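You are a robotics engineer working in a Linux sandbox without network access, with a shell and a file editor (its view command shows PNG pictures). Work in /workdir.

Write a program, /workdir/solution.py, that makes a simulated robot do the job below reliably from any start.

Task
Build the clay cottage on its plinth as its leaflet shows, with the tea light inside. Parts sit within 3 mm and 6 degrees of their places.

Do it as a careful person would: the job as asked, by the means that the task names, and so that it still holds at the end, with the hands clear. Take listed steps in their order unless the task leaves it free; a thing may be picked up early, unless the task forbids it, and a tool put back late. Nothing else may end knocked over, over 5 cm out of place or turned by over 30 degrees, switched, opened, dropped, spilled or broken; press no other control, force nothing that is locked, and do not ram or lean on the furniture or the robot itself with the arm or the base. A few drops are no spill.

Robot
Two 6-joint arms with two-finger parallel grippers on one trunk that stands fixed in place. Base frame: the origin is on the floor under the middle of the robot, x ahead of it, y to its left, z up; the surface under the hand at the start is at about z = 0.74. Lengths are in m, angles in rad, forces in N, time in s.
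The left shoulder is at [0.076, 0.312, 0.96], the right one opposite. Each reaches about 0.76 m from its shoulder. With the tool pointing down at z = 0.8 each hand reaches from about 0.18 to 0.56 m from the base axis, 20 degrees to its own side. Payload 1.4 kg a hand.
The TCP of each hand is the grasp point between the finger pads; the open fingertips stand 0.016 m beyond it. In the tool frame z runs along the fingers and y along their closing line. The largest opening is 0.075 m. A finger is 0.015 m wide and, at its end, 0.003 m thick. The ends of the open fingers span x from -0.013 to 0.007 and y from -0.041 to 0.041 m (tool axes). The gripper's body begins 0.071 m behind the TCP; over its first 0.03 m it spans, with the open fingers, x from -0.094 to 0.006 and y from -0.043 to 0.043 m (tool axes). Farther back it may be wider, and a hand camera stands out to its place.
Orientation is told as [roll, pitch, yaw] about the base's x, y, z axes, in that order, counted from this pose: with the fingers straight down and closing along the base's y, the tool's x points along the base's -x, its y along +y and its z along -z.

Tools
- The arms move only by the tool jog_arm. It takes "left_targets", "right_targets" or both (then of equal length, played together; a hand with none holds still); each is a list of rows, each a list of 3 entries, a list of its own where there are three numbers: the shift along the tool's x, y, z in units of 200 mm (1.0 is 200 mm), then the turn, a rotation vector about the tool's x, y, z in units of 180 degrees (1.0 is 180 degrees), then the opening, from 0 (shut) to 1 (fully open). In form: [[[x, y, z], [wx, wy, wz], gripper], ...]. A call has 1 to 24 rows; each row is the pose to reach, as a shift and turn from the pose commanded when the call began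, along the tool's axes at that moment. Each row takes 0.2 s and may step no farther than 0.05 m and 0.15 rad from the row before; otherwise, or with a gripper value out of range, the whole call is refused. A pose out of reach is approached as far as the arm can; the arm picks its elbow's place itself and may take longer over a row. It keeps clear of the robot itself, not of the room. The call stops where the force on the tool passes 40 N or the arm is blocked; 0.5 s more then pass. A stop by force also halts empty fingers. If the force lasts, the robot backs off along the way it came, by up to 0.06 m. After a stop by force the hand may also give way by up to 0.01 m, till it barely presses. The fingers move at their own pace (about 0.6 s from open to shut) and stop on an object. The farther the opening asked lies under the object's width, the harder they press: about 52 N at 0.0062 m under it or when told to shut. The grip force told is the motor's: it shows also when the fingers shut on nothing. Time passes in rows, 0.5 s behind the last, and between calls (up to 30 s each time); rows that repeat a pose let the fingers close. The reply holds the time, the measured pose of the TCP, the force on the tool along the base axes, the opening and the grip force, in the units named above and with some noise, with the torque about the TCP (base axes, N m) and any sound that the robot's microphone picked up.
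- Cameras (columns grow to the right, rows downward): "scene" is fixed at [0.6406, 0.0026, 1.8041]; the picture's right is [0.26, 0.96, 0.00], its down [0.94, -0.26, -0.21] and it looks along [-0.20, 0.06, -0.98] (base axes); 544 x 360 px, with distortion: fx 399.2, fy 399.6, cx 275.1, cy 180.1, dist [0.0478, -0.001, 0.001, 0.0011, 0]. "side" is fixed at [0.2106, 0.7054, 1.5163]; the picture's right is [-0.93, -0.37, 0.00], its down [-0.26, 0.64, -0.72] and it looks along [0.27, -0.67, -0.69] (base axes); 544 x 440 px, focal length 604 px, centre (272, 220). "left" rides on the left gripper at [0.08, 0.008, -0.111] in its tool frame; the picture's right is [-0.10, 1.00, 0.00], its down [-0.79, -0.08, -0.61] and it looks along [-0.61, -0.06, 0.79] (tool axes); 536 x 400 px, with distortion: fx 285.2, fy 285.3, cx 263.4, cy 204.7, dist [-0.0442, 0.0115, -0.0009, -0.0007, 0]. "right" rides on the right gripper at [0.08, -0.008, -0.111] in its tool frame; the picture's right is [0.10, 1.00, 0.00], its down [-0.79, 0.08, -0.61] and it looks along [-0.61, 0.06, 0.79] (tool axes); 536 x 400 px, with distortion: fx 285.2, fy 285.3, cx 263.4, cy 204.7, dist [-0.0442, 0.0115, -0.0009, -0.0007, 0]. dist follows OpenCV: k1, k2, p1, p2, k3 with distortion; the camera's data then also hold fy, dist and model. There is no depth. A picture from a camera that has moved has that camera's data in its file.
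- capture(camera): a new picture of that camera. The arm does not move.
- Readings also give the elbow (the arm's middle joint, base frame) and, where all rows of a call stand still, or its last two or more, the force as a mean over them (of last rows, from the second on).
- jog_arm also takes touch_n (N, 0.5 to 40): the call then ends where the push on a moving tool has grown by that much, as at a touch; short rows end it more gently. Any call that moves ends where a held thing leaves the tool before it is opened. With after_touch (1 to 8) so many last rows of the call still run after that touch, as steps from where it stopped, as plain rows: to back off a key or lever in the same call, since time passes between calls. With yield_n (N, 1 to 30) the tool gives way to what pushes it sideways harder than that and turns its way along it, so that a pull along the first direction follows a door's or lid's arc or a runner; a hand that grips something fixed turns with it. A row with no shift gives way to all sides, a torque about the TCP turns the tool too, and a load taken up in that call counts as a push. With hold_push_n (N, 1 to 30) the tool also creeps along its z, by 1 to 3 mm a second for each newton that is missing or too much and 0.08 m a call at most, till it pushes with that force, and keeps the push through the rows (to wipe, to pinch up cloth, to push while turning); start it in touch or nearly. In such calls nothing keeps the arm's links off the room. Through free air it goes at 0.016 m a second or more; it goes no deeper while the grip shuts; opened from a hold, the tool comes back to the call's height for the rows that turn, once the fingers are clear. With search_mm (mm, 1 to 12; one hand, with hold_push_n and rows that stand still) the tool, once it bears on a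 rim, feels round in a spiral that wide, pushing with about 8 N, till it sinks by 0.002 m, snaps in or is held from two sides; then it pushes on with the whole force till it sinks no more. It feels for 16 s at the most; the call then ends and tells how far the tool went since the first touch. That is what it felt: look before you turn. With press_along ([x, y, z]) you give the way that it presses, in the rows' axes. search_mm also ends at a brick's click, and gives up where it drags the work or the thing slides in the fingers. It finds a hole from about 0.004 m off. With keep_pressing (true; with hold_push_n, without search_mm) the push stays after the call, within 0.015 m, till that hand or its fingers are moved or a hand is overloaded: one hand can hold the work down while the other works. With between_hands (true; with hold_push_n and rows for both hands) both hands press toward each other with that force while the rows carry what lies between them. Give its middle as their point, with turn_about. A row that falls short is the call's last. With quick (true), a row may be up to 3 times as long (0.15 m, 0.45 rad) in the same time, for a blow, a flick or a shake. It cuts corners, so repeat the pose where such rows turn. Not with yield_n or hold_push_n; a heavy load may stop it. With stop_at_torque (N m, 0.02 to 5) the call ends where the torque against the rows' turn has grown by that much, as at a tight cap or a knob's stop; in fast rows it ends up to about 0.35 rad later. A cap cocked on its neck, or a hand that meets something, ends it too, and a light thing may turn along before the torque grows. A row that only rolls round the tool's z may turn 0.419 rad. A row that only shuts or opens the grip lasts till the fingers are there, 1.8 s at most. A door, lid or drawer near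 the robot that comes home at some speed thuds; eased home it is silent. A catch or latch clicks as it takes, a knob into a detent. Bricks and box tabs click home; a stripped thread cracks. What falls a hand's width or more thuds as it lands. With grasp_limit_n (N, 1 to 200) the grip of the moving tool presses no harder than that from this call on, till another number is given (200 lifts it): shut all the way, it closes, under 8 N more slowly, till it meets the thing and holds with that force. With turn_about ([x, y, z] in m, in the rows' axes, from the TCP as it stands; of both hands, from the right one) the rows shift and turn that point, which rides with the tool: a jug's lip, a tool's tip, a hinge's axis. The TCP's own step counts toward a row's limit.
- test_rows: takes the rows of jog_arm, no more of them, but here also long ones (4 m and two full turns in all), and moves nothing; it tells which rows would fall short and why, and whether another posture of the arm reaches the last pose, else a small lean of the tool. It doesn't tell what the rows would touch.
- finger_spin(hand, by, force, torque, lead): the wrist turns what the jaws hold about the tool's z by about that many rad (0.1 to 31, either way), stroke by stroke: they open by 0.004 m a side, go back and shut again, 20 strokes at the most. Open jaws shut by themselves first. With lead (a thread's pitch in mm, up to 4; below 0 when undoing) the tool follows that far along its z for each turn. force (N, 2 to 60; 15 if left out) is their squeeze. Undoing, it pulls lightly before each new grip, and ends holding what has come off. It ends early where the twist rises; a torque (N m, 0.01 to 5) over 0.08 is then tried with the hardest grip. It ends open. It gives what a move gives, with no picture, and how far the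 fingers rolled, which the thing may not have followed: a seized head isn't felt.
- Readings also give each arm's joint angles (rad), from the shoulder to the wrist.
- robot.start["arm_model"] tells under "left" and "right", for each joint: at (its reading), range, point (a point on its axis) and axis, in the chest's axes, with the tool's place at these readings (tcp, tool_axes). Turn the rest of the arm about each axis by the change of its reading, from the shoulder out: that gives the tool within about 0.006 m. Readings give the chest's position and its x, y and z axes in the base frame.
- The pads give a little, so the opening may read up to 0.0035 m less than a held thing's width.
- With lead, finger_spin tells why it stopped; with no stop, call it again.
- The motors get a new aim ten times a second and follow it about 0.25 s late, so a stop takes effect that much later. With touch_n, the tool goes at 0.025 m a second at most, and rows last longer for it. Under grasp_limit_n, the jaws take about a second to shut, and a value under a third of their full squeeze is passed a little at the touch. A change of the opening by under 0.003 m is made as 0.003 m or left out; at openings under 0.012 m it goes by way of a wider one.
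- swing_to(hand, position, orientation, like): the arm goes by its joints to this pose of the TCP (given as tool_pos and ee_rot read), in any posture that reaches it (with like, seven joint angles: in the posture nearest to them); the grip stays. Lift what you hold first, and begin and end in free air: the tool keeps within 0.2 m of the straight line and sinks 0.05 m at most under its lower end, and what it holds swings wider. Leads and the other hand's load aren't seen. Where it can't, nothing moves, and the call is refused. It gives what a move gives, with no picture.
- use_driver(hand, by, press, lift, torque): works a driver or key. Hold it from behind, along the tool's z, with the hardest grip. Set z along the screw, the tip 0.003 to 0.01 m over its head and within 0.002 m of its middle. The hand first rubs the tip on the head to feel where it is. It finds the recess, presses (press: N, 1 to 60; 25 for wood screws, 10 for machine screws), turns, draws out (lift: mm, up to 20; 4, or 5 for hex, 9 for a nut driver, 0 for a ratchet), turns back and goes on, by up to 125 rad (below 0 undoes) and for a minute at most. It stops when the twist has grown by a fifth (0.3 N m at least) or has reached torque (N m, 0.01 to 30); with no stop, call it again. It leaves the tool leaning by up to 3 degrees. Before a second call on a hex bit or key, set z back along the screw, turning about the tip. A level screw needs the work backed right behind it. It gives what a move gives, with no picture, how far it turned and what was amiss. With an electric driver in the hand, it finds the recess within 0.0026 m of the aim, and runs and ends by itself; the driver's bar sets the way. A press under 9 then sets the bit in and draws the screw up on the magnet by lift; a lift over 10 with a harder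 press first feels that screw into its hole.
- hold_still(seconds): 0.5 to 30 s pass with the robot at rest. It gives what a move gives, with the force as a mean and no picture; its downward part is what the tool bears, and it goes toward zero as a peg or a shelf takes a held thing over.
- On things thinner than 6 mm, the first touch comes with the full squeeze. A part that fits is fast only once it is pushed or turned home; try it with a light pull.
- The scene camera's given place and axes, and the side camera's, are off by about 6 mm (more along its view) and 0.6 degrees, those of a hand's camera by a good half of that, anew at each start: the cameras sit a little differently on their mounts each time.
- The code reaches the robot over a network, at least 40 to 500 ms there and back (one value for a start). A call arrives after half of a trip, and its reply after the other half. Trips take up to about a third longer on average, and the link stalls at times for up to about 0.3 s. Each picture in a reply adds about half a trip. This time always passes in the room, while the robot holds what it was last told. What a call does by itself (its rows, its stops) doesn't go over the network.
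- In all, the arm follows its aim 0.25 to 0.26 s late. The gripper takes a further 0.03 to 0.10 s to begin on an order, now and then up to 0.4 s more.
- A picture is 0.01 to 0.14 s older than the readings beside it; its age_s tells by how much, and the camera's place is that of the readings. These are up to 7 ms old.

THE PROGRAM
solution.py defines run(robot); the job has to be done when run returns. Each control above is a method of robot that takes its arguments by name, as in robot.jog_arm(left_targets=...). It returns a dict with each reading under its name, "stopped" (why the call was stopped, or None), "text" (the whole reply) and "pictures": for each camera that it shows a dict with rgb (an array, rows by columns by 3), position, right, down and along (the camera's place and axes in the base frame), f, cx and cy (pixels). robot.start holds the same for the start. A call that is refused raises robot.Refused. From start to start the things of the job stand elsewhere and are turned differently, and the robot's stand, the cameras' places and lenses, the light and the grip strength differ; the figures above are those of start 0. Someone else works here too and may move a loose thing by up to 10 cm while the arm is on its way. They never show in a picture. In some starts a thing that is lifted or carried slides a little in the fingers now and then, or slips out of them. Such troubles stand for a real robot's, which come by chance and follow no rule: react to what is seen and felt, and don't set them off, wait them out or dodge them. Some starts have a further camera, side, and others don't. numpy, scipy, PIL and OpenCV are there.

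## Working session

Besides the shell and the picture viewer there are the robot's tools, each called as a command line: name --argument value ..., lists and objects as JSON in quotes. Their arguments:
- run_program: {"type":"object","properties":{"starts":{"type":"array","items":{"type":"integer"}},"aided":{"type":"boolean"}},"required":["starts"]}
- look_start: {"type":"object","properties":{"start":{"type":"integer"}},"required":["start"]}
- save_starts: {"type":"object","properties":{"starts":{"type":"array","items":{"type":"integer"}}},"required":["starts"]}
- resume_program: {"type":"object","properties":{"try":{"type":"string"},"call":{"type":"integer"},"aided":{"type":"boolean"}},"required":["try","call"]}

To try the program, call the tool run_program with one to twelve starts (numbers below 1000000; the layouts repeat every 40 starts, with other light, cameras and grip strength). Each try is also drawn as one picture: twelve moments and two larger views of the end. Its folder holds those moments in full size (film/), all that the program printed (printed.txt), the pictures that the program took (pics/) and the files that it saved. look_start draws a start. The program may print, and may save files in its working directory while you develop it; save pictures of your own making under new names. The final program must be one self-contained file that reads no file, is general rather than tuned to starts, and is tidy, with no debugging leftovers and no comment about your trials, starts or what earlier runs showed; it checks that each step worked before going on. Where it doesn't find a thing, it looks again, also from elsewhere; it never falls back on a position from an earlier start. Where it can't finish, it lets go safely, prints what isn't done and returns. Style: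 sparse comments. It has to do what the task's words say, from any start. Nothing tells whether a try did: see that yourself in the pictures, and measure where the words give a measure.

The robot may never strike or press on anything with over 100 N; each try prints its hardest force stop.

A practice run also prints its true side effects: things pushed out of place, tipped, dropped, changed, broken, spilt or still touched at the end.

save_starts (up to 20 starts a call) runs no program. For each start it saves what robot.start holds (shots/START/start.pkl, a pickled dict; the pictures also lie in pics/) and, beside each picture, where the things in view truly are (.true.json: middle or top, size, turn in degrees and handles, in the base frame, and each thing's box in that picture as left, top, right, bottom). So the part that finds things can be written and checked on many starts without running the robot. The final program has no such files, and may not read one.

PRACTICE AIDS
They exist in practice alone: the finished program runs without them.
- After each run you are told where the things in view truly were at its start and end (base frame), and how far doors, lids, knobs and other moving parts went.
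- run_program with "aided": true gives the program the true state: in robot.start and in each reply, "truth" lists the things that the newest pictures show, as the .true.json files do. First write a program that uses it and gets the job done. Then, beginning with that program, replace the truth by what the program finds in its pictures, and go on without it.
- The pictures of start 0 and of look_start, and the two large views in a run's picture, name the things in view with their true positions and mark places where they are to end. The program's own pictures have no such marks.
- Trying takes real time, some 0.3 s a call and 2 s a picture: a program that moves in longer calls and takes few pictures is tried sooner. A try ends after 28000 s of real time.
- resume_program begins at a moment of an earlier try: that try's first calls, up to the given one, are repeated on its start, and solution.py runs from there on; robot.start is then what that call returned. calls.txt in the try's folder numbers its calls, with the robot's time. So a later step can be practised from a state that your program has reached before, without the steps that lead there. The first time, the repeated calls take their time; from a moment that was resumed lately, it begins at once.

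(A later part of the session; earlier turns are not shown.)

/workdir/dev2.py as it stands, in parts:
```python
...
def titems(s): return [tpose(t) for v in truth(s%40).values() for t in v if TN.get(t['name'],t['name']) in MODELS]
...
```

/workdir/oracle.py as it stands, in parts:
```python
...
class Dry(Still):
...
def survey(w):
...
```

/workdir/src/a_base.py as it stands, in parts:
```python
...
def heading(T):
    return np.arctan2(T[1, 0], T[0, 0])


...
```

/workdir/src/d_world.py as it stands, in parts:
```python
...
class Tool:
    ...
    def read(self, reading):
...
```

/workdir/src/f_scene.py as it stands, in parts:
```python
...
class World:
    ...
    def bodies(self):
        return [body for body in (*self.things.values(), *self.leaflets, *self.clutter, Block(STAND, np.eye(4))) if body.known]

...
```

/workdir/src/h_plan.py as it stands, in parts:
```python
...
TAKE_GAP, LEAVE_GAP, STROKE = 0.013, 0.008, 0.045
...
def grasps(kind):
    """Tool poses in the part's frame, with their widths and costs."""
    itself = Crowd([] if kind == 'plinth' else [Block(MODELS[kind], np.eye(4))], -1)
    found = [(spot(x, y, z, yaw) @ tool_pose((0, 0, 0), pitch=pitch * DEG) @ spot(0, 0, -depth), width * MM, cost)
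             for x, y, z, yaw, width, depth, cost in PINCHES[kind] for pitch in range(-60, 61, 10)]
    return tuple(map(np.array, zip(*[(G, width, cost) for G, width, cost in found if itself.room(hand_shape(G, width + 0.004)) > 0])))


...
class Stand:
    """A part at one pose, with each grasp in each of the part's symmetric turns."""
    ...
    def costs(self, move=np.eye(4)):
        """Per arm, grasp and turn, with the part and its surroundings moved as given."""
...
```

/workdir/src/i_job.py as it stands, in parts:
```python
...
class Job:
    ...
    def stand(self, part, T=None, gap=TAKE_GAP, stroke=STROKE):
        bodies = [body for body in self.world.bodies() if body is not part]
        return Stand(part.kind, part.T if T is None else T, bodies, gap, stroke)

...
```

```bash
cd /workdir && grep -v '^Trouble' /tmp/or1.txt | cut -c1-520
```

```text
1 UNSEATED cpu 35 sim 671 looks 202 calls 215 SLIDE slot [-19, 6] 0 wal1:L1.1/10 SLIDE plin [-92, 58] 25 plih:L0.2/20 teat:L0.1/10 (w30,34) dooe:L0.2/10 (w34,36) wine:L0.2/20 (w33,41) wal1:L2.1/30 (w33,24) wal2:L2.2/30 (w35,36) fene:L0.5/0 (w35,36) door:L0.5/0 (w30,29) RELAY RELAY RELAY RELAY roo2:R1.4/20>55 (w28,31) ride:R1.3/20 (w30,26) chiy:R0.6/20 (w34,25) popr:L1.2/40 (w30,25) roue:R0.8/-10 (w27,32)
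2 FAIL a pose is out of the left arm's reach cpu 29 sim 428 looks 124 calls 132 teat:L0.1/10 (w34,27) dooe:L0.3/20 (w30,27) wine:L0.5/30 (w30,30) wal1:L2.1/30 (w36,39) wal2:L2.2/30 (w37,37) fene:L1.8/40 (w31,26) door:L1.2/0 (w35,42) roo1:L0.8/40>5
3 UNSEATED cpu 56 sim 686 looks 211 calls 226 SLIDE slot [-35, -8] 0 wal2:L1.1/10 SLIDE plin [-19, 20] -6 plih:R1.1/20 teat:L0.6/30 (w28,25) dooe:L0.8/30 (w35,34) wine:L2.4/60 (w31,49) SLIDE slot [35, 8] 0 wal1:L0.9/10 wal1:L2.1/30 (w31,30) RELAY RELAY RELAY RELAY fene:L2.8/30 (w35,31) RELAY RELAY RELAY RELAY RELAY roo1:R0.5/30 (w30,31) roo1:L1.1/10>45 (w27,17) RELAY roo2:R2.4/40 (w28,33) roo2:R2.2/30>65 (w27,30) RELAY RELAY RELAY RELAY chiy:R0.5/10 (w37,28) popr:L3.2/50 (w37,23) roue:R1.6/40 (w31,23)
4 OK cpu 33 sim 655 looks 202 calls 211 teat:L0.1/10 (w37,36) dooe:L0.1/10 (w32,37) wine:L0.1/10 (w37,36) wal1:L2.2/30 (w34,27) wal2:L2.2/30 (w31,34) fene:L1.3/-10 (w28,36) door:L0.5/0 (w31,28) roo1:L1.1/10>45 (w29,30) roo2:R2.8/30>24 (w24,28) ride:L1.3/20 (w31,29) chiy:R0.6/20 (w32,26) popr:R0.4/10 (w34,33) roue:L1.1/40 (w30,30)
5 OK cpu 50 sim 686 looks 212 calls 232 SLIDE slot [-12, -14] 0 wal2:L1.1/10 SLIDE plin [-143, 36] -38 plih:R0.2/20 teat:L0.2/0 (w29,29) dooe:L0.6/20 (w28,29) wine:L0.9/40 (w26,34) wal1:L2.1/30 (w33,21) wal2:L2.2/30 (w35,41) fene:L0.6/10 (w30,26) door:L0.5/0 (w35,31) roo1:L0.5/-10>25 (w30,18) roo2:R0.8/40>5 (w30,27) ride:R1.1/10 (w30,30) chiy:R0.5/10 (w32,23) popr:R0.6/-10 (w35,25) roue:R0.8/-10 (w34,28)
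6 OK cpu 45 sim 676 looks 207 calls 223 SLIDE plin [-47, -48] 41 plih:L0.1/10 teat:L0.2/20 (w33,24) dooe:L0.1/10 (w31,27) wine:L0.1/10 (w28,43) wal1:L2.2/30 (w28,41) wal2:L2.2/30 (w30,23) fene:L0.5/10 (w33,30) door:L0.4/0 (w33,25) roo1:R0.6/30>-5 (w29,25) roo2:R0.9/-10>25 (w32,23) ride:L1.1/10 (w27,33) chiy:R0.4/10 (w36,33) popr:R0.4/10 (w28,26) roue:R0.6/-10 (w34,27)
7 FAIL there is no free way for the right arm cpu 28 sim 265 looks 70 calls 85 SLIDE slot [-28, 16] 0 wal1:L1.1/10 teat:L0.1/10 (w33,30) dooe:L0.2/10 (w32,30) wine:L0.3/20 (w33,36) SLIDE slot [28, -16] 0 wal1:L0.9/10 wal1:L2.1/30 (w35,42)
8 UNSEATED cpu 43 sim 681 looks 221 calls 237 SLIDE slot [-36, -4] 0 wal1:L1.1/10 SLIDE plin [-21, -8] -2 plih:L0.1/10 teat:L0.1/10 (w32,23) dooe:L0.2/20 (w33,31) wine:L0.3/20 (w37,37) SLIDE slot [36, 4] 0 wal1:L0.9/10 wal1:L2.2/30 (w34,30) wal2:L2.2/30 (w32,33) fene:L0.5/0 (w37,46) RELAY RELAY RELAY RELAY roo1:L0.6/0>35 (w29,25) RELAY roo2:R1.0/40 (w30,31) roo2:R0.7/0>35 (w33,28) ride:L1.3/20 (w32,32) chiy:L0.9/30 (w28,27) popr:L1.1/40 (w31,23) roue:R0.8/-10 (w25,36)
9 UNSEATED cpu 47 sim 564 looks 177 calls 183 SLIDE slot [-16, 2] 0 door:L1.3/10 SLIDE peg  [-10, 19] 0 chiy:R0.6/10 SLIDE plin [-111, 9] -20 plih:L0.2/20 teat:L0.2/10 (w33,29) RELAY RELAY RELAY RELAY RELAY RELAY RELAY RELAY wal1:L0.6/0 (w38,33) wal2:L0.4/10 (w43,28) fene:L0.9/30 (w37,19) door:L0.3/0 (w28,35) RELAY RELAY RELAY RELAY RELAY RELAY RELAY RELAY ride:R0.5/20 (w30,26) chiy:R0.6/20 (w33,19) popr:R0.6/20 (w34,29) roue:R0.4/0 (w35,26)
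10 UNSEATED cpu 44 sim 659 looks 202 calls 221 SLIDE slot [-44, -13] 0 wal1:L1.1/10 SLIDE peg  [-30, -11] 0 popr:R0.6/10 SLIDE plin [-61, -30] 24 plih:L0.2/20 teat:L0.1/10 (w30,22) dooe:L0.2/10 (w31,28) wine:L0.5/30 (w31,36) SLIDE slot [44, 13] 0 wal1:L0.9/10 wal1:L2.1/30 (w30,32) wal2:L2.2/30 (w32,25) fene:L1.0/-10 (w34,28) RELAY RELAY RELAY RELAY RELAY RELAY RELAY RELAY roo2:R2.7/40>32 (w27,32) ride:L1.6/20 (w29,25) chiy:R1.0/30 (w38,24) popr:L2.1/40 (w31,32) roue:R1.1/40 (w37,20)
11 OK cpu 45 sim 709 looks 221 calls 235 SLIDE plin [-71, -40] 31 plih:L0.1/10 teat:L0.1/10 (w36,30) dooe:L0.1/10 (w35,36) !unreach -1.94 wine:L0.1/10 (w30,49) wal1:L2.1/30 (w33,28) wal2:L2.2/30 (w30,31) fene:L0.5/10 (w35,35) door:L0.4/0 (w29,27) roo1:R0.6/-10>25 (w27,34) RELAY roo2:R2.6/30 (w36,34) roo2:L0.9/-10>25 (w31,24) ride:R1.1/10 (w34,30) chiy:R0.4/10 (w33,38) popr:R0.4/10 (w35,23) roue:R0.7/-10 (w31,26)
12 OK cpu 46 sim 713 looks 226 calls 241 SLIDE slot [-24, 5] 0 wal1:L1.1/10 SLIDE plin [-101, -32] -37 plih:R0.1/20 teat:L0.1/10 (w34,32) dooe:L0.3/10 (w30,29) wine:L0.3/20 (w31,31) wal1:L2.1/30 (w35,36) wal2:L2.2/30 (w38,34) fene:L2.0/40 (w33,33) door:L0.6/0 (w36,36) roo1:R2.2/20>16 (w36,26) RELAY roo2:R0.2/10 (w37,31) roo2:R1.0/40>5 (w33,27) ride:R1.1/10 (w37,31) chiy:R0.4/10 (w35,19) popr:R0.4/10 (w31,26) roue:R0.6/-10 (w35,41)
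13 UNSEATED cpu 44 sim 587 looks 182 calls 191 SLIDE slot [-9, -17] 0 wal1:L1.1/10 SLIDE plin [10, -19] -34 plih:R0.5/30 teat:R0.2/20 (w32,24) dooe:L0.9/30 (w30,30) wine:R0.9/40 (w35,25) RELAY wal1:L0.1/10 (w38,39) wal1:R2.4/30 (w32,28) RELAY RELAY RELAY RELAY fene:L2.4/40 (w37,23) RELAY RELAY RELAY RELAY roo1:R0.7/0>35 (w32,19) RELAY RELAY RELAY RELAY RELAY RELAY RELAY RELAY chiy:R0.5/10 (w37,29) popr:R1.0/30 (w34,35) roue:R0.6/-10 (w37,25)
14 OK cpu 48 sim 674 looks 207 calls 219 SLIDE plin [18, -9] 21 plih:L0.1/10 teat:L0.1/10 (w37,34) dooe:L0.1/10 (w33,33) wine:L0.1/10 (w36,31) wal1:L2.2/30 (w29,29) wal2:L2.2/30 (w31,23) fene:L0.5/0 (w36,40) !unreach -1.74 door:L0.6/0 (w32,28) roo1:L0.7/40>5 (w35,26) roo2:R1.1/30>-5 (w34,24) ride:R1.1/10 (w36,26) chiy:R0.4/10 (w26,21) popr:R0.6/10 (w34,20) roue:R0.8/-10 (w34,37)
15 UNSEATED cpu 43 sim 644 looks 203 calls 223 SLIDE slot [-86, -34] 0 wal2:L1.1/10 SLIDE plin [-85, -7] 3 plih:R0.4/30 teat:R1.7/50 (w30,26) dooe:L0.2/20 (w32,35) wine:L0.5/30 (w30,39) SLIDE slot [86, 34] 0 wal1:L0.9/10 wal1:L2.1/30 (w31,33) wal2:L2.2/30 (w30,25) fene:L2.1/30 (w36,33) RELAY RELAY RELAY RELAY roo1:R3.0/40>32 (NOWATCH) roo2:R1.4/40>5 (w26,33) ride:R1.1/10 (w32,25) chiy:R0.6/20 (w30,28) popr:R1.5/-20 (w33,30) roue:R0.8/-10 (w31,44)
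16 UNSEATED cpu 46 sim 627 looks 197 calls 205 SLIDE plin [-76, -18] 33 plih:L0.1/10 teat:L0.2/20 (w31,28) dooe:L0.2/20 (w34,41) wine:L0.2/10 (w28,49) wal1:L2.2/30 (w29,29) wal2:L2.2/30 (w30,25) fene:L0.5/0 (w37,36) RELAY RELAY RELAY RELAY roo1:R2.5/30>24 (w32,19) roo2:R0.5/-10>25 (w37,25) ride:R1.1/10 (w33,20) chiy:R0.4/10 (w32,18) popr:L0.9/30 (w36,35) roue:R0.8/-10 (w32,37)
17 FAIL there is no free way for the left arm cpu 35 sim 462 looks 134 calls 148 SLIDE slot [-26, 8] 0 wal1:L1.1/10 SLIDE plin [-138, 10] -22 plih:L0.2/20 teat:L0.1/10 (w34,36) dooe:L0.3/10 (w28,45) wine:L0.3/20 (w30,49) wal1:L2.1/30 (w34,31) wal2:L2.2/30 (w28,23) fene:L0.5/10 (w35,34) door:L0.4/0 (w31,31) roo1:R1.0/10>-25 (w26,35)
```

```bash
cd /workdir && ls runs/ | tail -8; cut -c1-190 runs/012_start12/log.txt | head -120
```

```text
008_start38
009_start38
010_start38
011_start38
011_start78
012_start0
012_start12
012_start38
  25   #5 L  [-2.2, 3.7, -0.6] PL:939/0.88/1.00 MOVED PL[2.3 0.8 -0.0 -0.1 -0.0 0.1] MOVED SB[1.5 -2.3 -0.0 -0.0 -0.0 0.1] MOVED PB[2.5 -1.4 0.0 0.0 0.0 0.2] MOVED tea[-2.1 -1.8 0.0 -0.0 0.0
  34   #6 L  [0.5, -1.0, 0.2] PL:931/0.91/1.00 MOVED PL[-1.9 1.0 -0.4 -0.0 -0.0 0.0] MOVED SB[0.4 2.1 0.0 -0.0 0.1 -0.0] MOVED PB[-0.4 2.2 -0.0 0.0 0.0 0.0] MOVED tea[2.3 -0.2 -0.0 0.0 -0.0 
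  38   #7 L  [4.5, -2.7, -0.2] PL:817/0.90/1.00 MOVED PL[-1.6 0.3 0.1 -0.1 0.0 -0.1] MOVED SB[-0.3 1.9 0.0 0.0 -0.0 -0.1] MOVED PB[-0.5 1.4 -0.3 -0.0 -0.1 -0.1] MOVED tea[1.7 0.5 -0.0 0.0 -0
  55   #8 R  [0.4, 0.5, -0.4] PL:832/0.92/1.00 MOVED r2[-9.8 -5.9 -15.3 -2.4 8.1 0.2] 0.5s
  63   #9 R  [0.4, 0.2, -0.3] PL:904/0.97/1.00 0.3s
  70   #10 R  [1.2, -0.3, -0.5] PL:789/0.94/1.00 gD:72/0.18/0.18 0.3s
  80 LOCATE plinth True
  88   #11 R  [-0.4, 0.1, -0.2] PL:915/0.93/1.00 MOVED r2[3.1 2.0 11.5 1.3 -5.6 0.2] 0.9s
  88   found plinth [520.  22. 754.] -158
  88 LOCATE slotted board True
  94   #12 L  [2.3, -2.0, 0.8] SB:93/0.99/1.00 PL:491/0.87/0.99 MOVED r2[0.0 2.7 1.0 -1.0 -1.1 0.9] 0.2s
  94   found slotted board [529. 265. 754.] -90
  94 LOCATE peg board True
 108   #13 L  [-3.5, 3.7, -1.4] PB:116/1.00/1.00 MOVED r1[-0.2 2.4 -0.6 0.1 1.8 1.3] 0.3s
 108   found peg board [ 391. -216.  755.] -102
 108 LOCATE tea light True
 114   #14 L  [-2.7, 1.6, 0.7] tea:158/0.94/0.99 PL:33/0.93/1.00 0.2s
 114   found tea light [302.  91. 740.] 0
 114 LOCATE roof 1 True
 120   #15 R  [-0.1, -0.1, 0.8] r1:276/0.98/0.95 MOVED r2[1.5 1.4 0.3 2.2 -1.7 -1.3] 0.2s
 120   found roof 1 [ 531. -295.  739.] -150
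 120 LOCATE roof 2 True
 124   #16 R  [0.3, -0.2, -0.1] r2:270/0.88/0.93 PL:35/0.95/1.00 MOVED r1[-0.2 -1.8 0.9 -0.3 0.2 0.0] MOVED r2[1.6 0.6 2.1 -0.0 1.1 -0.3] 0.2s
 124   found roof 2 [ 588. -167.  740.] 113
 124 SLIDE slotted board [-21.   1.] 0
 124 GRASP wall 2 left cost 1.1 pitch 10 [530. 213. 745.] take [ 0.  0. 45.]
 138   #17 L to[-13.1 16.1 -72.4 0.4 0.5 0.7] [-4.3, 0.3, -0.8] SB:155/0.99/1.00 w2:168/0.86/0.99 0.7s
 140   #18 L to[-7.3 -0.3 -48.0 0.5 0.3 0.3] [-4.9, 1.7, -0.1] SB:178/0.99/1.00 w2:212/0.87/1.00 gD:32/0.48/0.34 0.5s
 142   #19 L to[-3.4 -0.9 -25.9 0.7 0.3 0.2] [0.1, 0.4, 0.2] SB:168/0.99/1.00 w2:214/0.92/1.00 0.3s
 145   #20 L to[0.3 -0.4 -3.7 0.8 0.3 0.2] [-0.5, 0.6, 0.6] SB:161/1.00/1.00 w2:206/0.80/1.00 0.1s
 146   #21 L to[0.4 0.8 -1.7 0.3 0.2 0.2] [-2.8, 0.6, 0.2] SB:161/0.99/1.00 w2:201/0.85/0.99 w1:102/0.71/0.35 0.3s
 148   gripped 7.0 of 8.0
 150   release
 153 LOCATE slotted board True
 156   #22 L  [3.3, -0.5, 0.3] SB:178/0.89/1.00 MOVED SB[-0.1 4.0 -0.2 0.0 0.0 -0.8] 0.6s
 156   found slotted board [528. 265. 754.] -90
 156 SLIDE plinth [-81.  40.] -25
 156 GRASP plinth right cost 0.1 pitch 20 [519.  22. 753.] take [ 4. 12.  7.]
 170   #23 R to[-22.2 -5.5 -99.0 0.3 -0.6 0.6] [2.2, 0.8, -0.2] PL:754/0.87/1.00 0.7s
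 172   #24 R to[-16.5 -2.3 -44.7 0.4 -0.1 0.5] [-5.1, -3.4, 0.2] PL:721/0.90/1.00 0.6s
 174   #25 R to[-11.3 -1.9 -24.0 0.4 -0.4 0.5] [-0.4, 0.0, 0.9] PL:675/0.88/0.99 0.7s
 177   #26 R to[-4.0 -1.8 -4.2 0.4 -0.4 0.5] [0.4, 0.0, 0.7] PL:596/0.89/1.00 0.7s
 179   #27 R to[-3.8 -1.8 -3.4 0.4 -0.4 0.5] [1.1, -0.4, -0.2] PL:599/0.90/0.99 0.5s
 180   #28 R to[-3.6 -1.2 -3.3 0.2 -0.4 0.3] [-0.6, 0.5, 1.2] PL:599/0.89/0.99 0.5s
 183   gripped 56.2 of 56.4
 187   release
 190 LOCATE plinth True
 199   #29 R  [0.4, 0.6, 0.5] PL:870/0.93/1.00 gD:194/0.50/0.77 MOVED PL[-2.3 2.8 0.0 -0.0 -0.0 0.0] 0.6s
 199   found plinth [455.  57. 753.] 177
 199 GRASP tea light left cost 0.1 pitch 10 [300.  91. 740.] take [ 0.  2. 22.]
 218   #30 L to[-15.4 -11.5 -108.2 3.6 0.4 -1.2] [0.6, 0.0, 0.2] PL:605/0.89/1.00 tea:159/0.94/1.00 0.4s
 220   #31 L to[-9.6 -14.2 -59.1 3.3 0.0 -0.5] [0.8, 0.9, 0.2] PL:432/0.90/1.00 tea:160/0.91/1.00 0.4s
 222   #32 L to[-6.3 -16.7 -35.4 3.3 0.1 -0.4] [-1.5, 0.1, 1.3] PL:350/0.87/1.00 tea:154/0.93/0.99 0.3s
 224   #33 L to[-1.8 -17.7 -13.8 3.3 0.2 -0.4] [-0.3, -0.2, 2.3] PL:254/0.79/1.00 tea:147/0.92/0.99 r1:183/0.51/0.84 chi:66/0.47/0.74 0.5s
 226   #34 L to[-1.8 -17.7 -13.8 3.3 0.3 -0.3] [-0.7, -0.6, 1.8] PL:254/0.80/1.00 tea:146/0.92/0.99 r1:184/0.51/0.84 chi:67/0.50/0.76 0.5s
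 228   #35 L to[-1.8 -17.7 -13.8 3.2 0.3 -0.4] [0.5, -0.3, 1.6] PL:259/0.79/1.00 tea:145/0.92/0.98 r1:195/0.55/0.80 chi:64/0.46/0.75 0.5s
 230   release
 234 TROUBLE in grasp the fingers missed the tea light
 234 LOCATE tea light True
 237   #36 L  [-2.9, -0.1, -0.3] PL:154/0.99/1.00 tea:154/0.95/0.99 MOVED tea[-12.0 3.0 -1.0 0.4 0.1 -0.0] 0.3s
 237   found tea light [289.  93. 739.] 0
 237 GRASP tea light left cost 0.1 pitch 10 [289.  93. 739.] take [ 1.  2. 22.]
 242   #37 L to[-22.2 -13.3 -107.4 4.0 -0.9 -0.9] [2.7, 0.1, 0.8] PL:184/0.89/1.00 tea:159/0.94/0.99 0.2s
 244   #38 L to[-16.5 -15.0 -57.0 3.3 -0.9 -0.3] [2.0, -2.0, 0.6] PL:131/0.77/1.00 tea:158/0.94/1.00 0.3s
 246   #39 L to[-12.7 -16.9 -34.4 3.2 -1.1 -0.2] [-0.2, 0.2, 0.2] PL:143/0.79/1.00 tea:156/0.91/0.99 0.2s
 248   #40 L to[-8.6 -17.2 -12.7 3.2 -1.0 -0.2] [0.2, 0.2, 0.7] PL:146/0.79/1.00 tea:146/0.90/0.96 0.1s
 249   #41 L to[-8.7 -17.2 -12.5 3.1 -0.9 -0.2] [0.0, 0.4, 0.6] PL:146/0.78/1.00 tea:148/0.91/0.98 0.1s
 251   #42 L to[-8.7 -17.2 -12.5 3.1 -0.9 -0.2] [-1.8, 0.4, 1.5] PL:147/0.80/1.00 tea:148/0.90/0.97 0.1s
 253   release
 257 TROUBLE in grasp the fingers missed the tea light
 257 LOCATE tea light True
 260   #43 L  [0.6, -1.4, 0.8] PL:123/0.88/1.00 tea:147/0.02/0.45 0.2s
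 268   #44 S  [-1.3, -3.1, -0.7] PL:1058/0.97/1.00 0.2s
 278   #45 R  [-0.6, -1.5, -0.9] tea:148/0.95/1.00 0.1s
 278   found tea light [274. 103. 740.] 0
 278 GRASP tea light left cost 0.2 pitch 20 [274. 103. 740.] take [ 3.  2. 21.]
 297   #46 L to[-43.1 -12.7 -101.6 2.7 -2.1 -1.3] [0.4, -0.4, 1.6] tea:151/0.95/0.99 PL:23/1.00/1.00 0.1s
 298   #47 L to[-29.2 -11.9 -53.7 2.4 -1.7 -0.8] [0.0, -1.7, 0.8] PL:32/1.00/1.00 tea:157/0.90/1.00 0.1s
 300   #48 L to[-22.5 -14.0 -30.4 2.6 -2.0 -0.4] [0.8, -0.9, -0.3] PL:29/1.00/1.00 tea:155/0.93/0.99 0.1s
 302   #49 L to[-15.3 -15.7 -9.4 2.7 -1.9 -0.4] [-0.1, -0.7, 0.2] PL:34/0.94/1.00 tea:148/0.92/0.97 0.1s
 304   #50 L to[-15.1 -15.7 -9.3 2.7 -1.8 -0.4] [-0.7, 1.5, 2.0] PL:33/0.94/1.00 tea:148/0.87/0.98 0.1s
 305   #51 L to[-15.1 -15.7 -9.5 2.6 -1.8 -0.3] [0.1, 0.4, 0.7] PL:34/0.97/1.00 tea:145/0.88/0.98 0.1s
 307   release
 311 TROUBLE in grasp the fingers missed the tea light
 311 LOCATE tea light True
 313   #52 L  [0.1, -0.8, 1.0] tea:117/0.88/0.96 0.1s
 313   found tea light [275. 103. 741.] 0
 313 GRASP tea light right cost 0.3 pitch 20 [275. 103. 741.] take [ 2. -3. 21.]
 331   #53 R to[-45.9 9.7 -93.1 -1.9 -1.0 -0.7] [2.4, 1.3, 0.9] tea:152/0.93/0.99 0.1s
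 333   #54 R to[-27.8 11.6 -44.0 -2.0 -0.8 -1.1] [-1.0, -2.5, 1.3] tea:156/0.95/0.99 PL:16/0.00/1.00 0.1s
 334   #55 R to[-19.7 12.7 -24.0 -2.1 -0.5 -0.9] [-0.3, -0.1, 0.7] tea:155/0.94/0.98 PL:29/0.04/1.00 0.1s
 336   #56 R to[-15.3 6.1 -7.3 -0.5 -1.6 -1.1] [1.1, 2.8, 1.6] tea:152/0.22/0.76 PL:46/0.96/1.00 MOVED PL[4.9 -3.5 0.0 -0.0 -0.0 -0.3] 0.1s
 338   #57 R to[-15.0 5.9 -7.4 -0.5 -1.6 -1.0] [0.7, -0.1, 0.6] PL:49/0.95/1.00 tea:152/0.17/0.81 0.1s
 339   #58 R to[-14.9 5.8 -7.5 -0.5 -1.6 -1.0] [-0.2, 0.1, 1.7] PL:49/0.97/1.00 tea:152/0.18/0.79 0.2s
 341   release
 345 TROUBLE in grasp the fingers missed the tea light
 345 LOCATE tea light True
 348   #59 R  [0.1, -0.4, -0.6] tea:128/0.10/0.35 0.1s
 357   #60 S  [-0.6, 0.1, -0.3] PL:1054/0.97/0.99 MOVED PL[-4.1 3.8 -0.0 0.0 -0.0 -0.2] 0.2s
 366   #61 L  [2.4, -0.4, 0.5] PL:381/0.89/1.00 tea:158/0.96/0.99 MOVED r1[0.4 -4.9 -3.4 -4.0 -4.2 -3.8] 0.3s
 366   found tea light [300. 104. 740.] 0
 366 RELAY doorway gable
 366 TROUBLE in relay_plan no grasp brings the doorway gable to its place
 366 LOCATE doorway gable True
 372   #62 L  [-4.4, 0.4, -0.5] SB:98/1.00/1.00 PL:295/0.88/1.00 gD:375/0.82/1.00 MOVED door[0.2 -0.1 -1.8 1.3 -0.1 0.5] 0.5s
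 372   found doorway gable [584. 318. 745.] -90
 372 RELAY doorway gable
 372 TROUBLE in relay_plan no grasp brings the doorway gable to its place
 372 LOCATE doorway gable True
 372   #63 L  [-4.4, 0.4, -0.5] SB:97/1.00/1.00 PL:299/0.89/1.00 gD:372/0.84/1.00 0.4s
 372   found doorway gable [584. 318. 745.] -90
 372 RELAY doorway gable
 372 TROUBLE in relay_plan no grasp brings the doorway gable to its place
 372 LOCATE doorway gable True
 372   #64 L  [-4.4, 0.4, -0.5] SB:97/1.00/1.00 PL:299/0.89/1.00 gD:371/0.81/0.99 0.1s
 372   found doorway gable [584. 318. 745.] -90
 372 RELAY doorway gable
 372 TROUBLE in relay_plan no grasp brings the doorway gable to its place
 372 LOCATE doorway gable True
 372   #65 L  [-4.4, 0.4, -0.5] SB:96/1.00/1.00 PL:299/0.89/1.00 gD:369/0.82/1.00 0.1s
```

```bash
cd /workdir && cat dev2.py | head -60; cat > /tmp/l.py <<'E'
exec(open('/workdir/dev2.py').read())
for n in range(40):
    it=titems(n);o=[]
    for k,T in it:
        if k in('plinth','slotted board','peg board','tea light','roof'): o.append('%s %4d %4d %4d'%(k[:2],T[0,3]*1e3,T[1,3]*1e3,heading(T)*57.3))
    print('%2d'%n,' | '.join(sorted(o)))
E
python3 /tmp/l.py
```

```text
import pickle,json,glob,time,sys
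from mont import mont
from lay import truth
for f in ['src/a_base.py','src/b_geo.py','src/c_kit.py']: exec(compile(open('/workdir/'+f).read(),f,'exec'))
np.set_printoptions(precision=3,suppress=True,linewidth=190)
TN={'cottage plinth':'plinth','battery tea light':'tea light','side wall':'wall','clay fence':'fence','clay door':'door','roof half':'roof','roof ridge':'ridge','poplar tree':'poplar'}
def tpose(t):
    n=TN.get(t['name'],t['name']);z={'plinth':0.754,'slotted board':0.7545,'peg board':0.7545}.get(n,t['foot_top_z'][0])
    return n,pose((*t['centre'][:2],z),rz(t['yaw']*DEG))
def titems(s): return [tpose(t) for v in truth(s%40).values() for t in v if TN.get(t['name'],t['name']) in MODELS]
def campose(p):
    u,_,v=np.linalg.svd(np.c_[p['right'],p['down'],p['along']]);return pose(p['position'],u@v)
def loadpic(f):
    p=json.load(open(f[:-4]+'.json'));p['rgb']=cv2.imread(f)[...,::-1].copy();return p
def runpics(d): return [(f.split('_')[-1][:-4],loadpic(f)) for f in sorted(glob.glob(d+'/pics/*.png'))[4:]]
def start(s): return pickle.load(open(f'/workdir/shots/{s}/start.pkl','rb'))
MATN='DARK LAWN WHITE WOOD TILE BLUE BROWN FIR LIME STONE FLAME CREAM CLOTH'.split()
for f in ['src/d_world.py','src/e_view.py']: exec(compile(open('/workdir/'+f).read(),f,'exec'))
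def overlay(v,scale=2,flip=True,only=None):
    v.render();im=cv2.resize(np.uint8(v.image[...,::-1]),None,fx=scale,fy=scale,interpolation=cv2.INTER_CUBIC)
    for b,T in zip(v.shown,v.drawn):
        if only and b not in only: continue
        i,n,mat,be,co,wo=v.outline(b)
        if not len(i): continue
        uv=v.lens.pixel(app(T,b.model.points[i]));o,w=v.crossings(uv,n,3,mat,be,co);ok=((w>0.15)&(np.abs(o)<1.1)).any(1)
        for u,k in zip(v.lens.bend(uv),ok): cv2.circle(im,tuple(np.int32(((u+0.5)*scale-0.5)*16)),13,(255,0,255) if k else (0,0,255),-1,cv2.LINE_AA,4) if not k else cv2.circle(im,tuple(np.int32(((u+0.5)*scale-0.5)*16)),10,(255,80,0),-1,cv2.LINE_AA,4)
    return im[::-1,::-1].copy() if flip else im
def fmt(found): return ' '.join('%s:%d/%.2f/%.2f'%(b.name[:7],m.edges,m.fit,m.fill) for b,m in found.items() if m.edges>=12)
def rect(pic,T,x0,x1,y0,y1,res=0.1,step=5):
    lens=Lens(pic);X,Y=np.meshgrid(np.arange(x0,x1,res),np.arange(y1,y0,-res));P=app(T,np.stack([X,Y,0*X],-1)*MM)
    uv=lens.bend(lens.pixel(P)).astype(np.float32);im=cv2.remap(pic['rgb'][...,::-1].copy(),uv[...,0],uv[...,1],cv2.INTER_CUBIC)
    g=im.copy()
    for x in range(int(np.ceil(x0/step))*step,int(x1),step):
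        c=int((x-x0)/res);cv2.line(g,(c,0),(c,9999),(255,255,0) if x else (0,0,255),1)
        if x%(2*step)==0: cv2.putText(im,str(x),(c+1,10),0,0.35,(255,0,255))
    for y in range(int(np.ceil(y0/step))*step,int(y1),step):
        c=int((y1-y)/res);cv2.line(g,(0,c),(9999,c),(255,255,0) if y else (0,0,255),1)
        if y%(2*step)==0: cv2.putText(im,str(y),(1,c-1),0,0.35,(255,0,255))
    return cv2.addWeighted(im,0.7,g,0.3,0)
def facing(T):
    e=inv(T)[:3,3];return T@pose(R=rz(np.arctan2(e[1],e[0])+np.pi/2)@rx(np.pi/2))
for f in ['src/f_scene.py','src/g_hand.py']: exec(compile(open('/workdir/'+f).read(),f,'exec'))
class Still:
    Refused=KeyError
    def __init__(s,n): s.start=start(n)
    def capture(s,camera): return {'pictures':{camera:s.start['pictures'][camera]}}
 0 pe  478 -248  -94 | pl  441   46   -8 | ro  644  -97 -143 | ro  652 -275 -162 | sl  545  250  -88 | te  671  309  -79
 1 pe  358 -240 -106 | pl  489   15  -82 | ro  577 -198 -140 | ro  642   65    9 | sl  523  269  -89 | te  348  -35   27
 2 pe  416 -230  -68 | pl  397   15  174 | ro  567 -308 -116 | ro  576   -9  -49 | sl  518  260  -81 | te  304  195  -98
 3 pe  465 -225  -94 | pl  574   17  -80 | ro  587 -153   70 | ro  676 -295   92 | te  447   14  -73
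 4 pe  382 -187 -113 | pl  431   72  100 | ro  299   12 -178 | ro  593 -165  -17 | sl  475  319  -92 | te  313  243  -27
 5 pe  454 -275  -55 | pl  508  -39   23 | ro  306 -136   12 | ro  679 -257   31 | sl  530  214  -88 | te  407  149  -32
 6 pe  328 -188  -82 | pl  435   60  -85 | ro  473 -241 -148 | ro  587 -118    7 | sl  424  306  -98 | te  581  144  -19
 7 pe  447 -295  -81 | pl  364  -52  166 | ro  337 -250    5 | ro  589  -71  -55 | sl  522  202  -97 | te  325  187  -88
 8 pe  389 -187  -99 | pl  488   70  -96 | ro  333   69  115 | ro  646 -167  158 | sl  538  310  -92 | te  297  200 -123
 9 pl  537   67 -169 | ro  672  -97   72 | ro  679 -210  -81 | te  445  262   -3
10 pl  554   70 -179 | ro  650  -68   62 | ro  680 -244   84 | te  363   77  -52
11 pl  441   59  -89 | ro  272 -134  -85 | ro  617 -174 -126 | sl  403  303  -82 | te  277  201  151
12 pe  388 -221 -103 | pl  520   16 -158 | ro  527 -299 -151 | ro  585 -173  113 | sl  531  258  -90 | te  302   87 -131
13 pe  423 -238 -112 | pl  556  -26 -175 | ro  385  -38  -31 | ro  610 -287  -14 | sl  476  194 -103 | te  341  124  175
14 pe  382 -239  -71 | pl  322   24  -94 | ro  485   66  -84 | ro  536 -141  -77 | sl  448  265  -91 | te  320  256  146
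15 pe  474 -254  -88 | pl  549  -30  -90 | ro  631 -327  -58 | ro  688 -200   85 | sl  513  212  -86 | te  673  -55   96
16 pe  363 -191  -81 | pl  426   66 -103 | ro  511 -242 -111 | ro  579  -39  162 | sl  501  328  -92 | te  561  128  -36
17 pe  414 -220  -99 | pl  512   16  -23 | ro  544 -266   59 | ro  553 -153  -87 | sl  536  259  -84 | te  292  -38  104
18 pe  368 -292 -100 | pl  516  -38  -87 | ro  330  -21   16 | ro  650 -226   84 | sl  567  211  -98 | te  306  116   72
19 pl  575   23 -175 | ro  633 -224  -68 | ro  734 -277   15 | te  359  138  146
20 pe  447 -334  -88 | pl  454  -76  -25 | ro  580 -242 -111 | ro  618 -336   71 | te  646   80  -82
21 pe  453 -199  -97 | pl  486   17  166 | ro  600 -289  -63 | ro  614 -140  -98 | te  444  269  -60
22 pl  460   11  -96 | ro  570 -177 -113 | ro  615 -291 -158 | te  267  -51   14
23 pe  471 -231  -94 | pl  402  -16   -6 | ro  610 -268  117 | ro  629   58 -179 | sl  502  177  -91 | te  342  143  149
24 pe  323 -187 -100 | pl  326   74 -145 | ro  502  -86 -172 | ro  544 -251  -87 | sl  351  312  -85 | te  527   40  -81
25 pe  402 -339 -103 | pl  487  -93  -87 | ro  557 -379  109 | ro  576 -256  -75 | sl  555  157  -91 | te  360   69 -113
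26 pe  418 -220  -86 | pl  432   20   85 | ro  307 -178 -168 | ro  631 -261  -31 | sl  484  266  -81 | te  345  253   15
27 pl  488   61  -85 | ro  562 -134  -82 | ro  662 -231 -136 | te  337   85 -109
28 pe  409 -273  -73 | pl  545  -58    1 | ro  544 -354    0 | ro  761 -376  126 | te  390  -27  -22
29 pe  369 -221 -105 | pl  541  -15    7 | ro  348   64  -91 | ro  585 -237 -108 | sl  557  280  -89 | te  463  112  174
30 pe  322 -183  -90 | pl  469   64   82 | ro  296   15   29 | ro  457 -230  -97 | sl  463  313  -79 | te  308  111   -1
31 pe  329 -178 -101 | pl  391   89 -166 | ro  520 -162   22 | ro  670 -165 -115 | sl  366  309  -88 | te  216 -111   94
32 pe  361 -201  -95 | pl  499   20  -90 | ro  534 -164 -122 | ro  754 -181   81 | sl  496  256  -83 | te  334  -16  165
33 pe  389 -219 -100 | pl  510   20  -88 | ro  385    7 -171 | ro  625 -310  -91 | te  328  164 -146
34 pe  366 -283  -72 | pl  420  -34 -147 | ro  514 -239  -71 | ro  620 -258   24 | sl  460  219  -86 | te  286  131    7
35 pe  429 -238  -80 | pl  460   38   15 | ro  635 -186  169 | ro  653  -66   15 | te  405  172  -74
36 pe  330 -294  -88 | pl  439  -36   75 | ro  204 -302  165 | ro  485 -238  -80 | sl  412  219  -87 | te  202  126   58
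37 pe  358 -289 -106 | pl  440  -40  -92 | ro  577   80  156 | ro  652 -280    2 | sl  381  206  -93 | te  300   52   88
38 pe  310 -186  -89 | pl  367   64   83 | ro  442 -173  177 | ro  559 -204  107 | sl  433  312  -77 | te  234  114  120
39 pl  470   31  160 | ro  652  -19  -17 | ro  752 -237   20 | sl  568  269  -85 | te  426  303   20
```

View /workdir/start0/pics/000_scene.png

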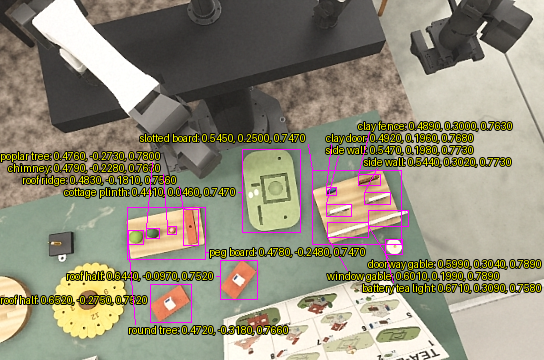

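View /workdir/start0/pics/000_side.png

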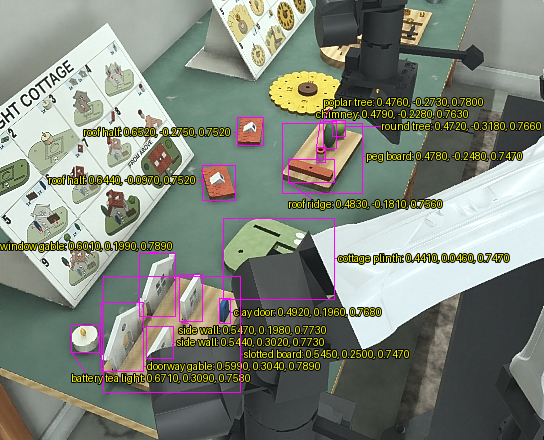

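```bash
cd /workdir && pkill -f oracle.py; grep -v '^Trouble' /tmp/or1.txt | cut -c1-90 | tail -n +18; cat > /tmp/r.py <<'E'
import sys;sys.argv=['x','[]']
exec(open('/workdir/oracle.py').read())
for n in range(40):
    r=Dry(n);r.n=n;j=Job(r);w=j.world;w.survey();o=[]
    for nm in 'roof 1','roof 2','tea light':
        p=w[nm];a=j.stand(p).costs()+grasps(p.kind)[2][:,None];b=Stand(p.kind,p.T,[],TAKE_GAP).costs()+grasps(p.kind)[2][:,None]
        c=Stand(p.kind,p.T,[x for x in w.bodies() if x is not p and x not in w.leaflets],TAKE_GAP).costs()+grasps(p.kind)[2][:,None]
        if a.min()>2: o.append('%s %s %d: all %.1f noleaflet %.1f alone %.1f'%(nm,(p.T[:2,3]*1e3).round(),heading(p.T)*57.3,a.min(),c.min(),b.min()))
    print(n,' | '.join(o))
E
python3 /tmp/r.py 2>&1 | grep ':'
```

```text
18 OK cpu 36 sim 773 looks 245 calls 267 SLIDE slot [-134, -15] 0 wal1:L1.3/20 SLIDE plin 
19 UNSEATED cpu 46 sim 587 looks 197 calls 204 SLIDE plin [-141, -12] -29 plih:L0.4/30 tea
20 OK cpu 53 sim 716 looks 231 calls 254 SLIDE slot [-39, -47] 0 wal1:L1.1/10 SLIDE plin [
21 UNSEATED cpu 47 sim 613 looks 192 calls 201 SLIDE slot [-19, 1] 0 door:L1.3/10 SLIDE pl
0 tea light [671. 309.] -79: all inf noleaflet inf alone 0.4
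9 roof 1 [672. -97.] 72: all inf noleaflet inf alone inf | roof 2 [ 679. -210.] -81: all inf noleaflet inf alone 1.9
10 roof 1 [650. -68.] 62: all inf noleaflet inf alone inf | roof 2 [ 680. -244.] 84: all 2.7 noleaflet 2.7 alone 1.9
15 roof 1 [ 688. -200.] 85: all 2.2 noleaflet 2.2 alone 1.9
19 roof 1 [ 734. -277.] 15: all inf noleaflet inf alone inf | roof 2 [ 633. -224.] -68: all 3.1 noleaflet 3.1 alone 1.7
20 tea light [646.  80.] -82: all inf noleaflet inf alone 0.4
23 roof 1 [629.  58.] -179: all 2.0 noleaflet 2.0 alone 0.4
27 roof 2 [ 662. -231.] -136: all inf noleaflet inf alone 0.4
28 roof 1 [ 761. -376.] 126: all inf noleaflet inf alone inf
31 roof 2 [ 670. -165.] -115: all 2.3 noleaflet 2.3 alone 2.0
32 roof 2 [ 754. -181.] 81: all inf noleaflet inf alone inf
39 roof 1 [652. -19.] -17: all inf noleaflet inf alone inf | roof 2 [ 752. -237.] 20: all inf noleaflet inf alone inf
```

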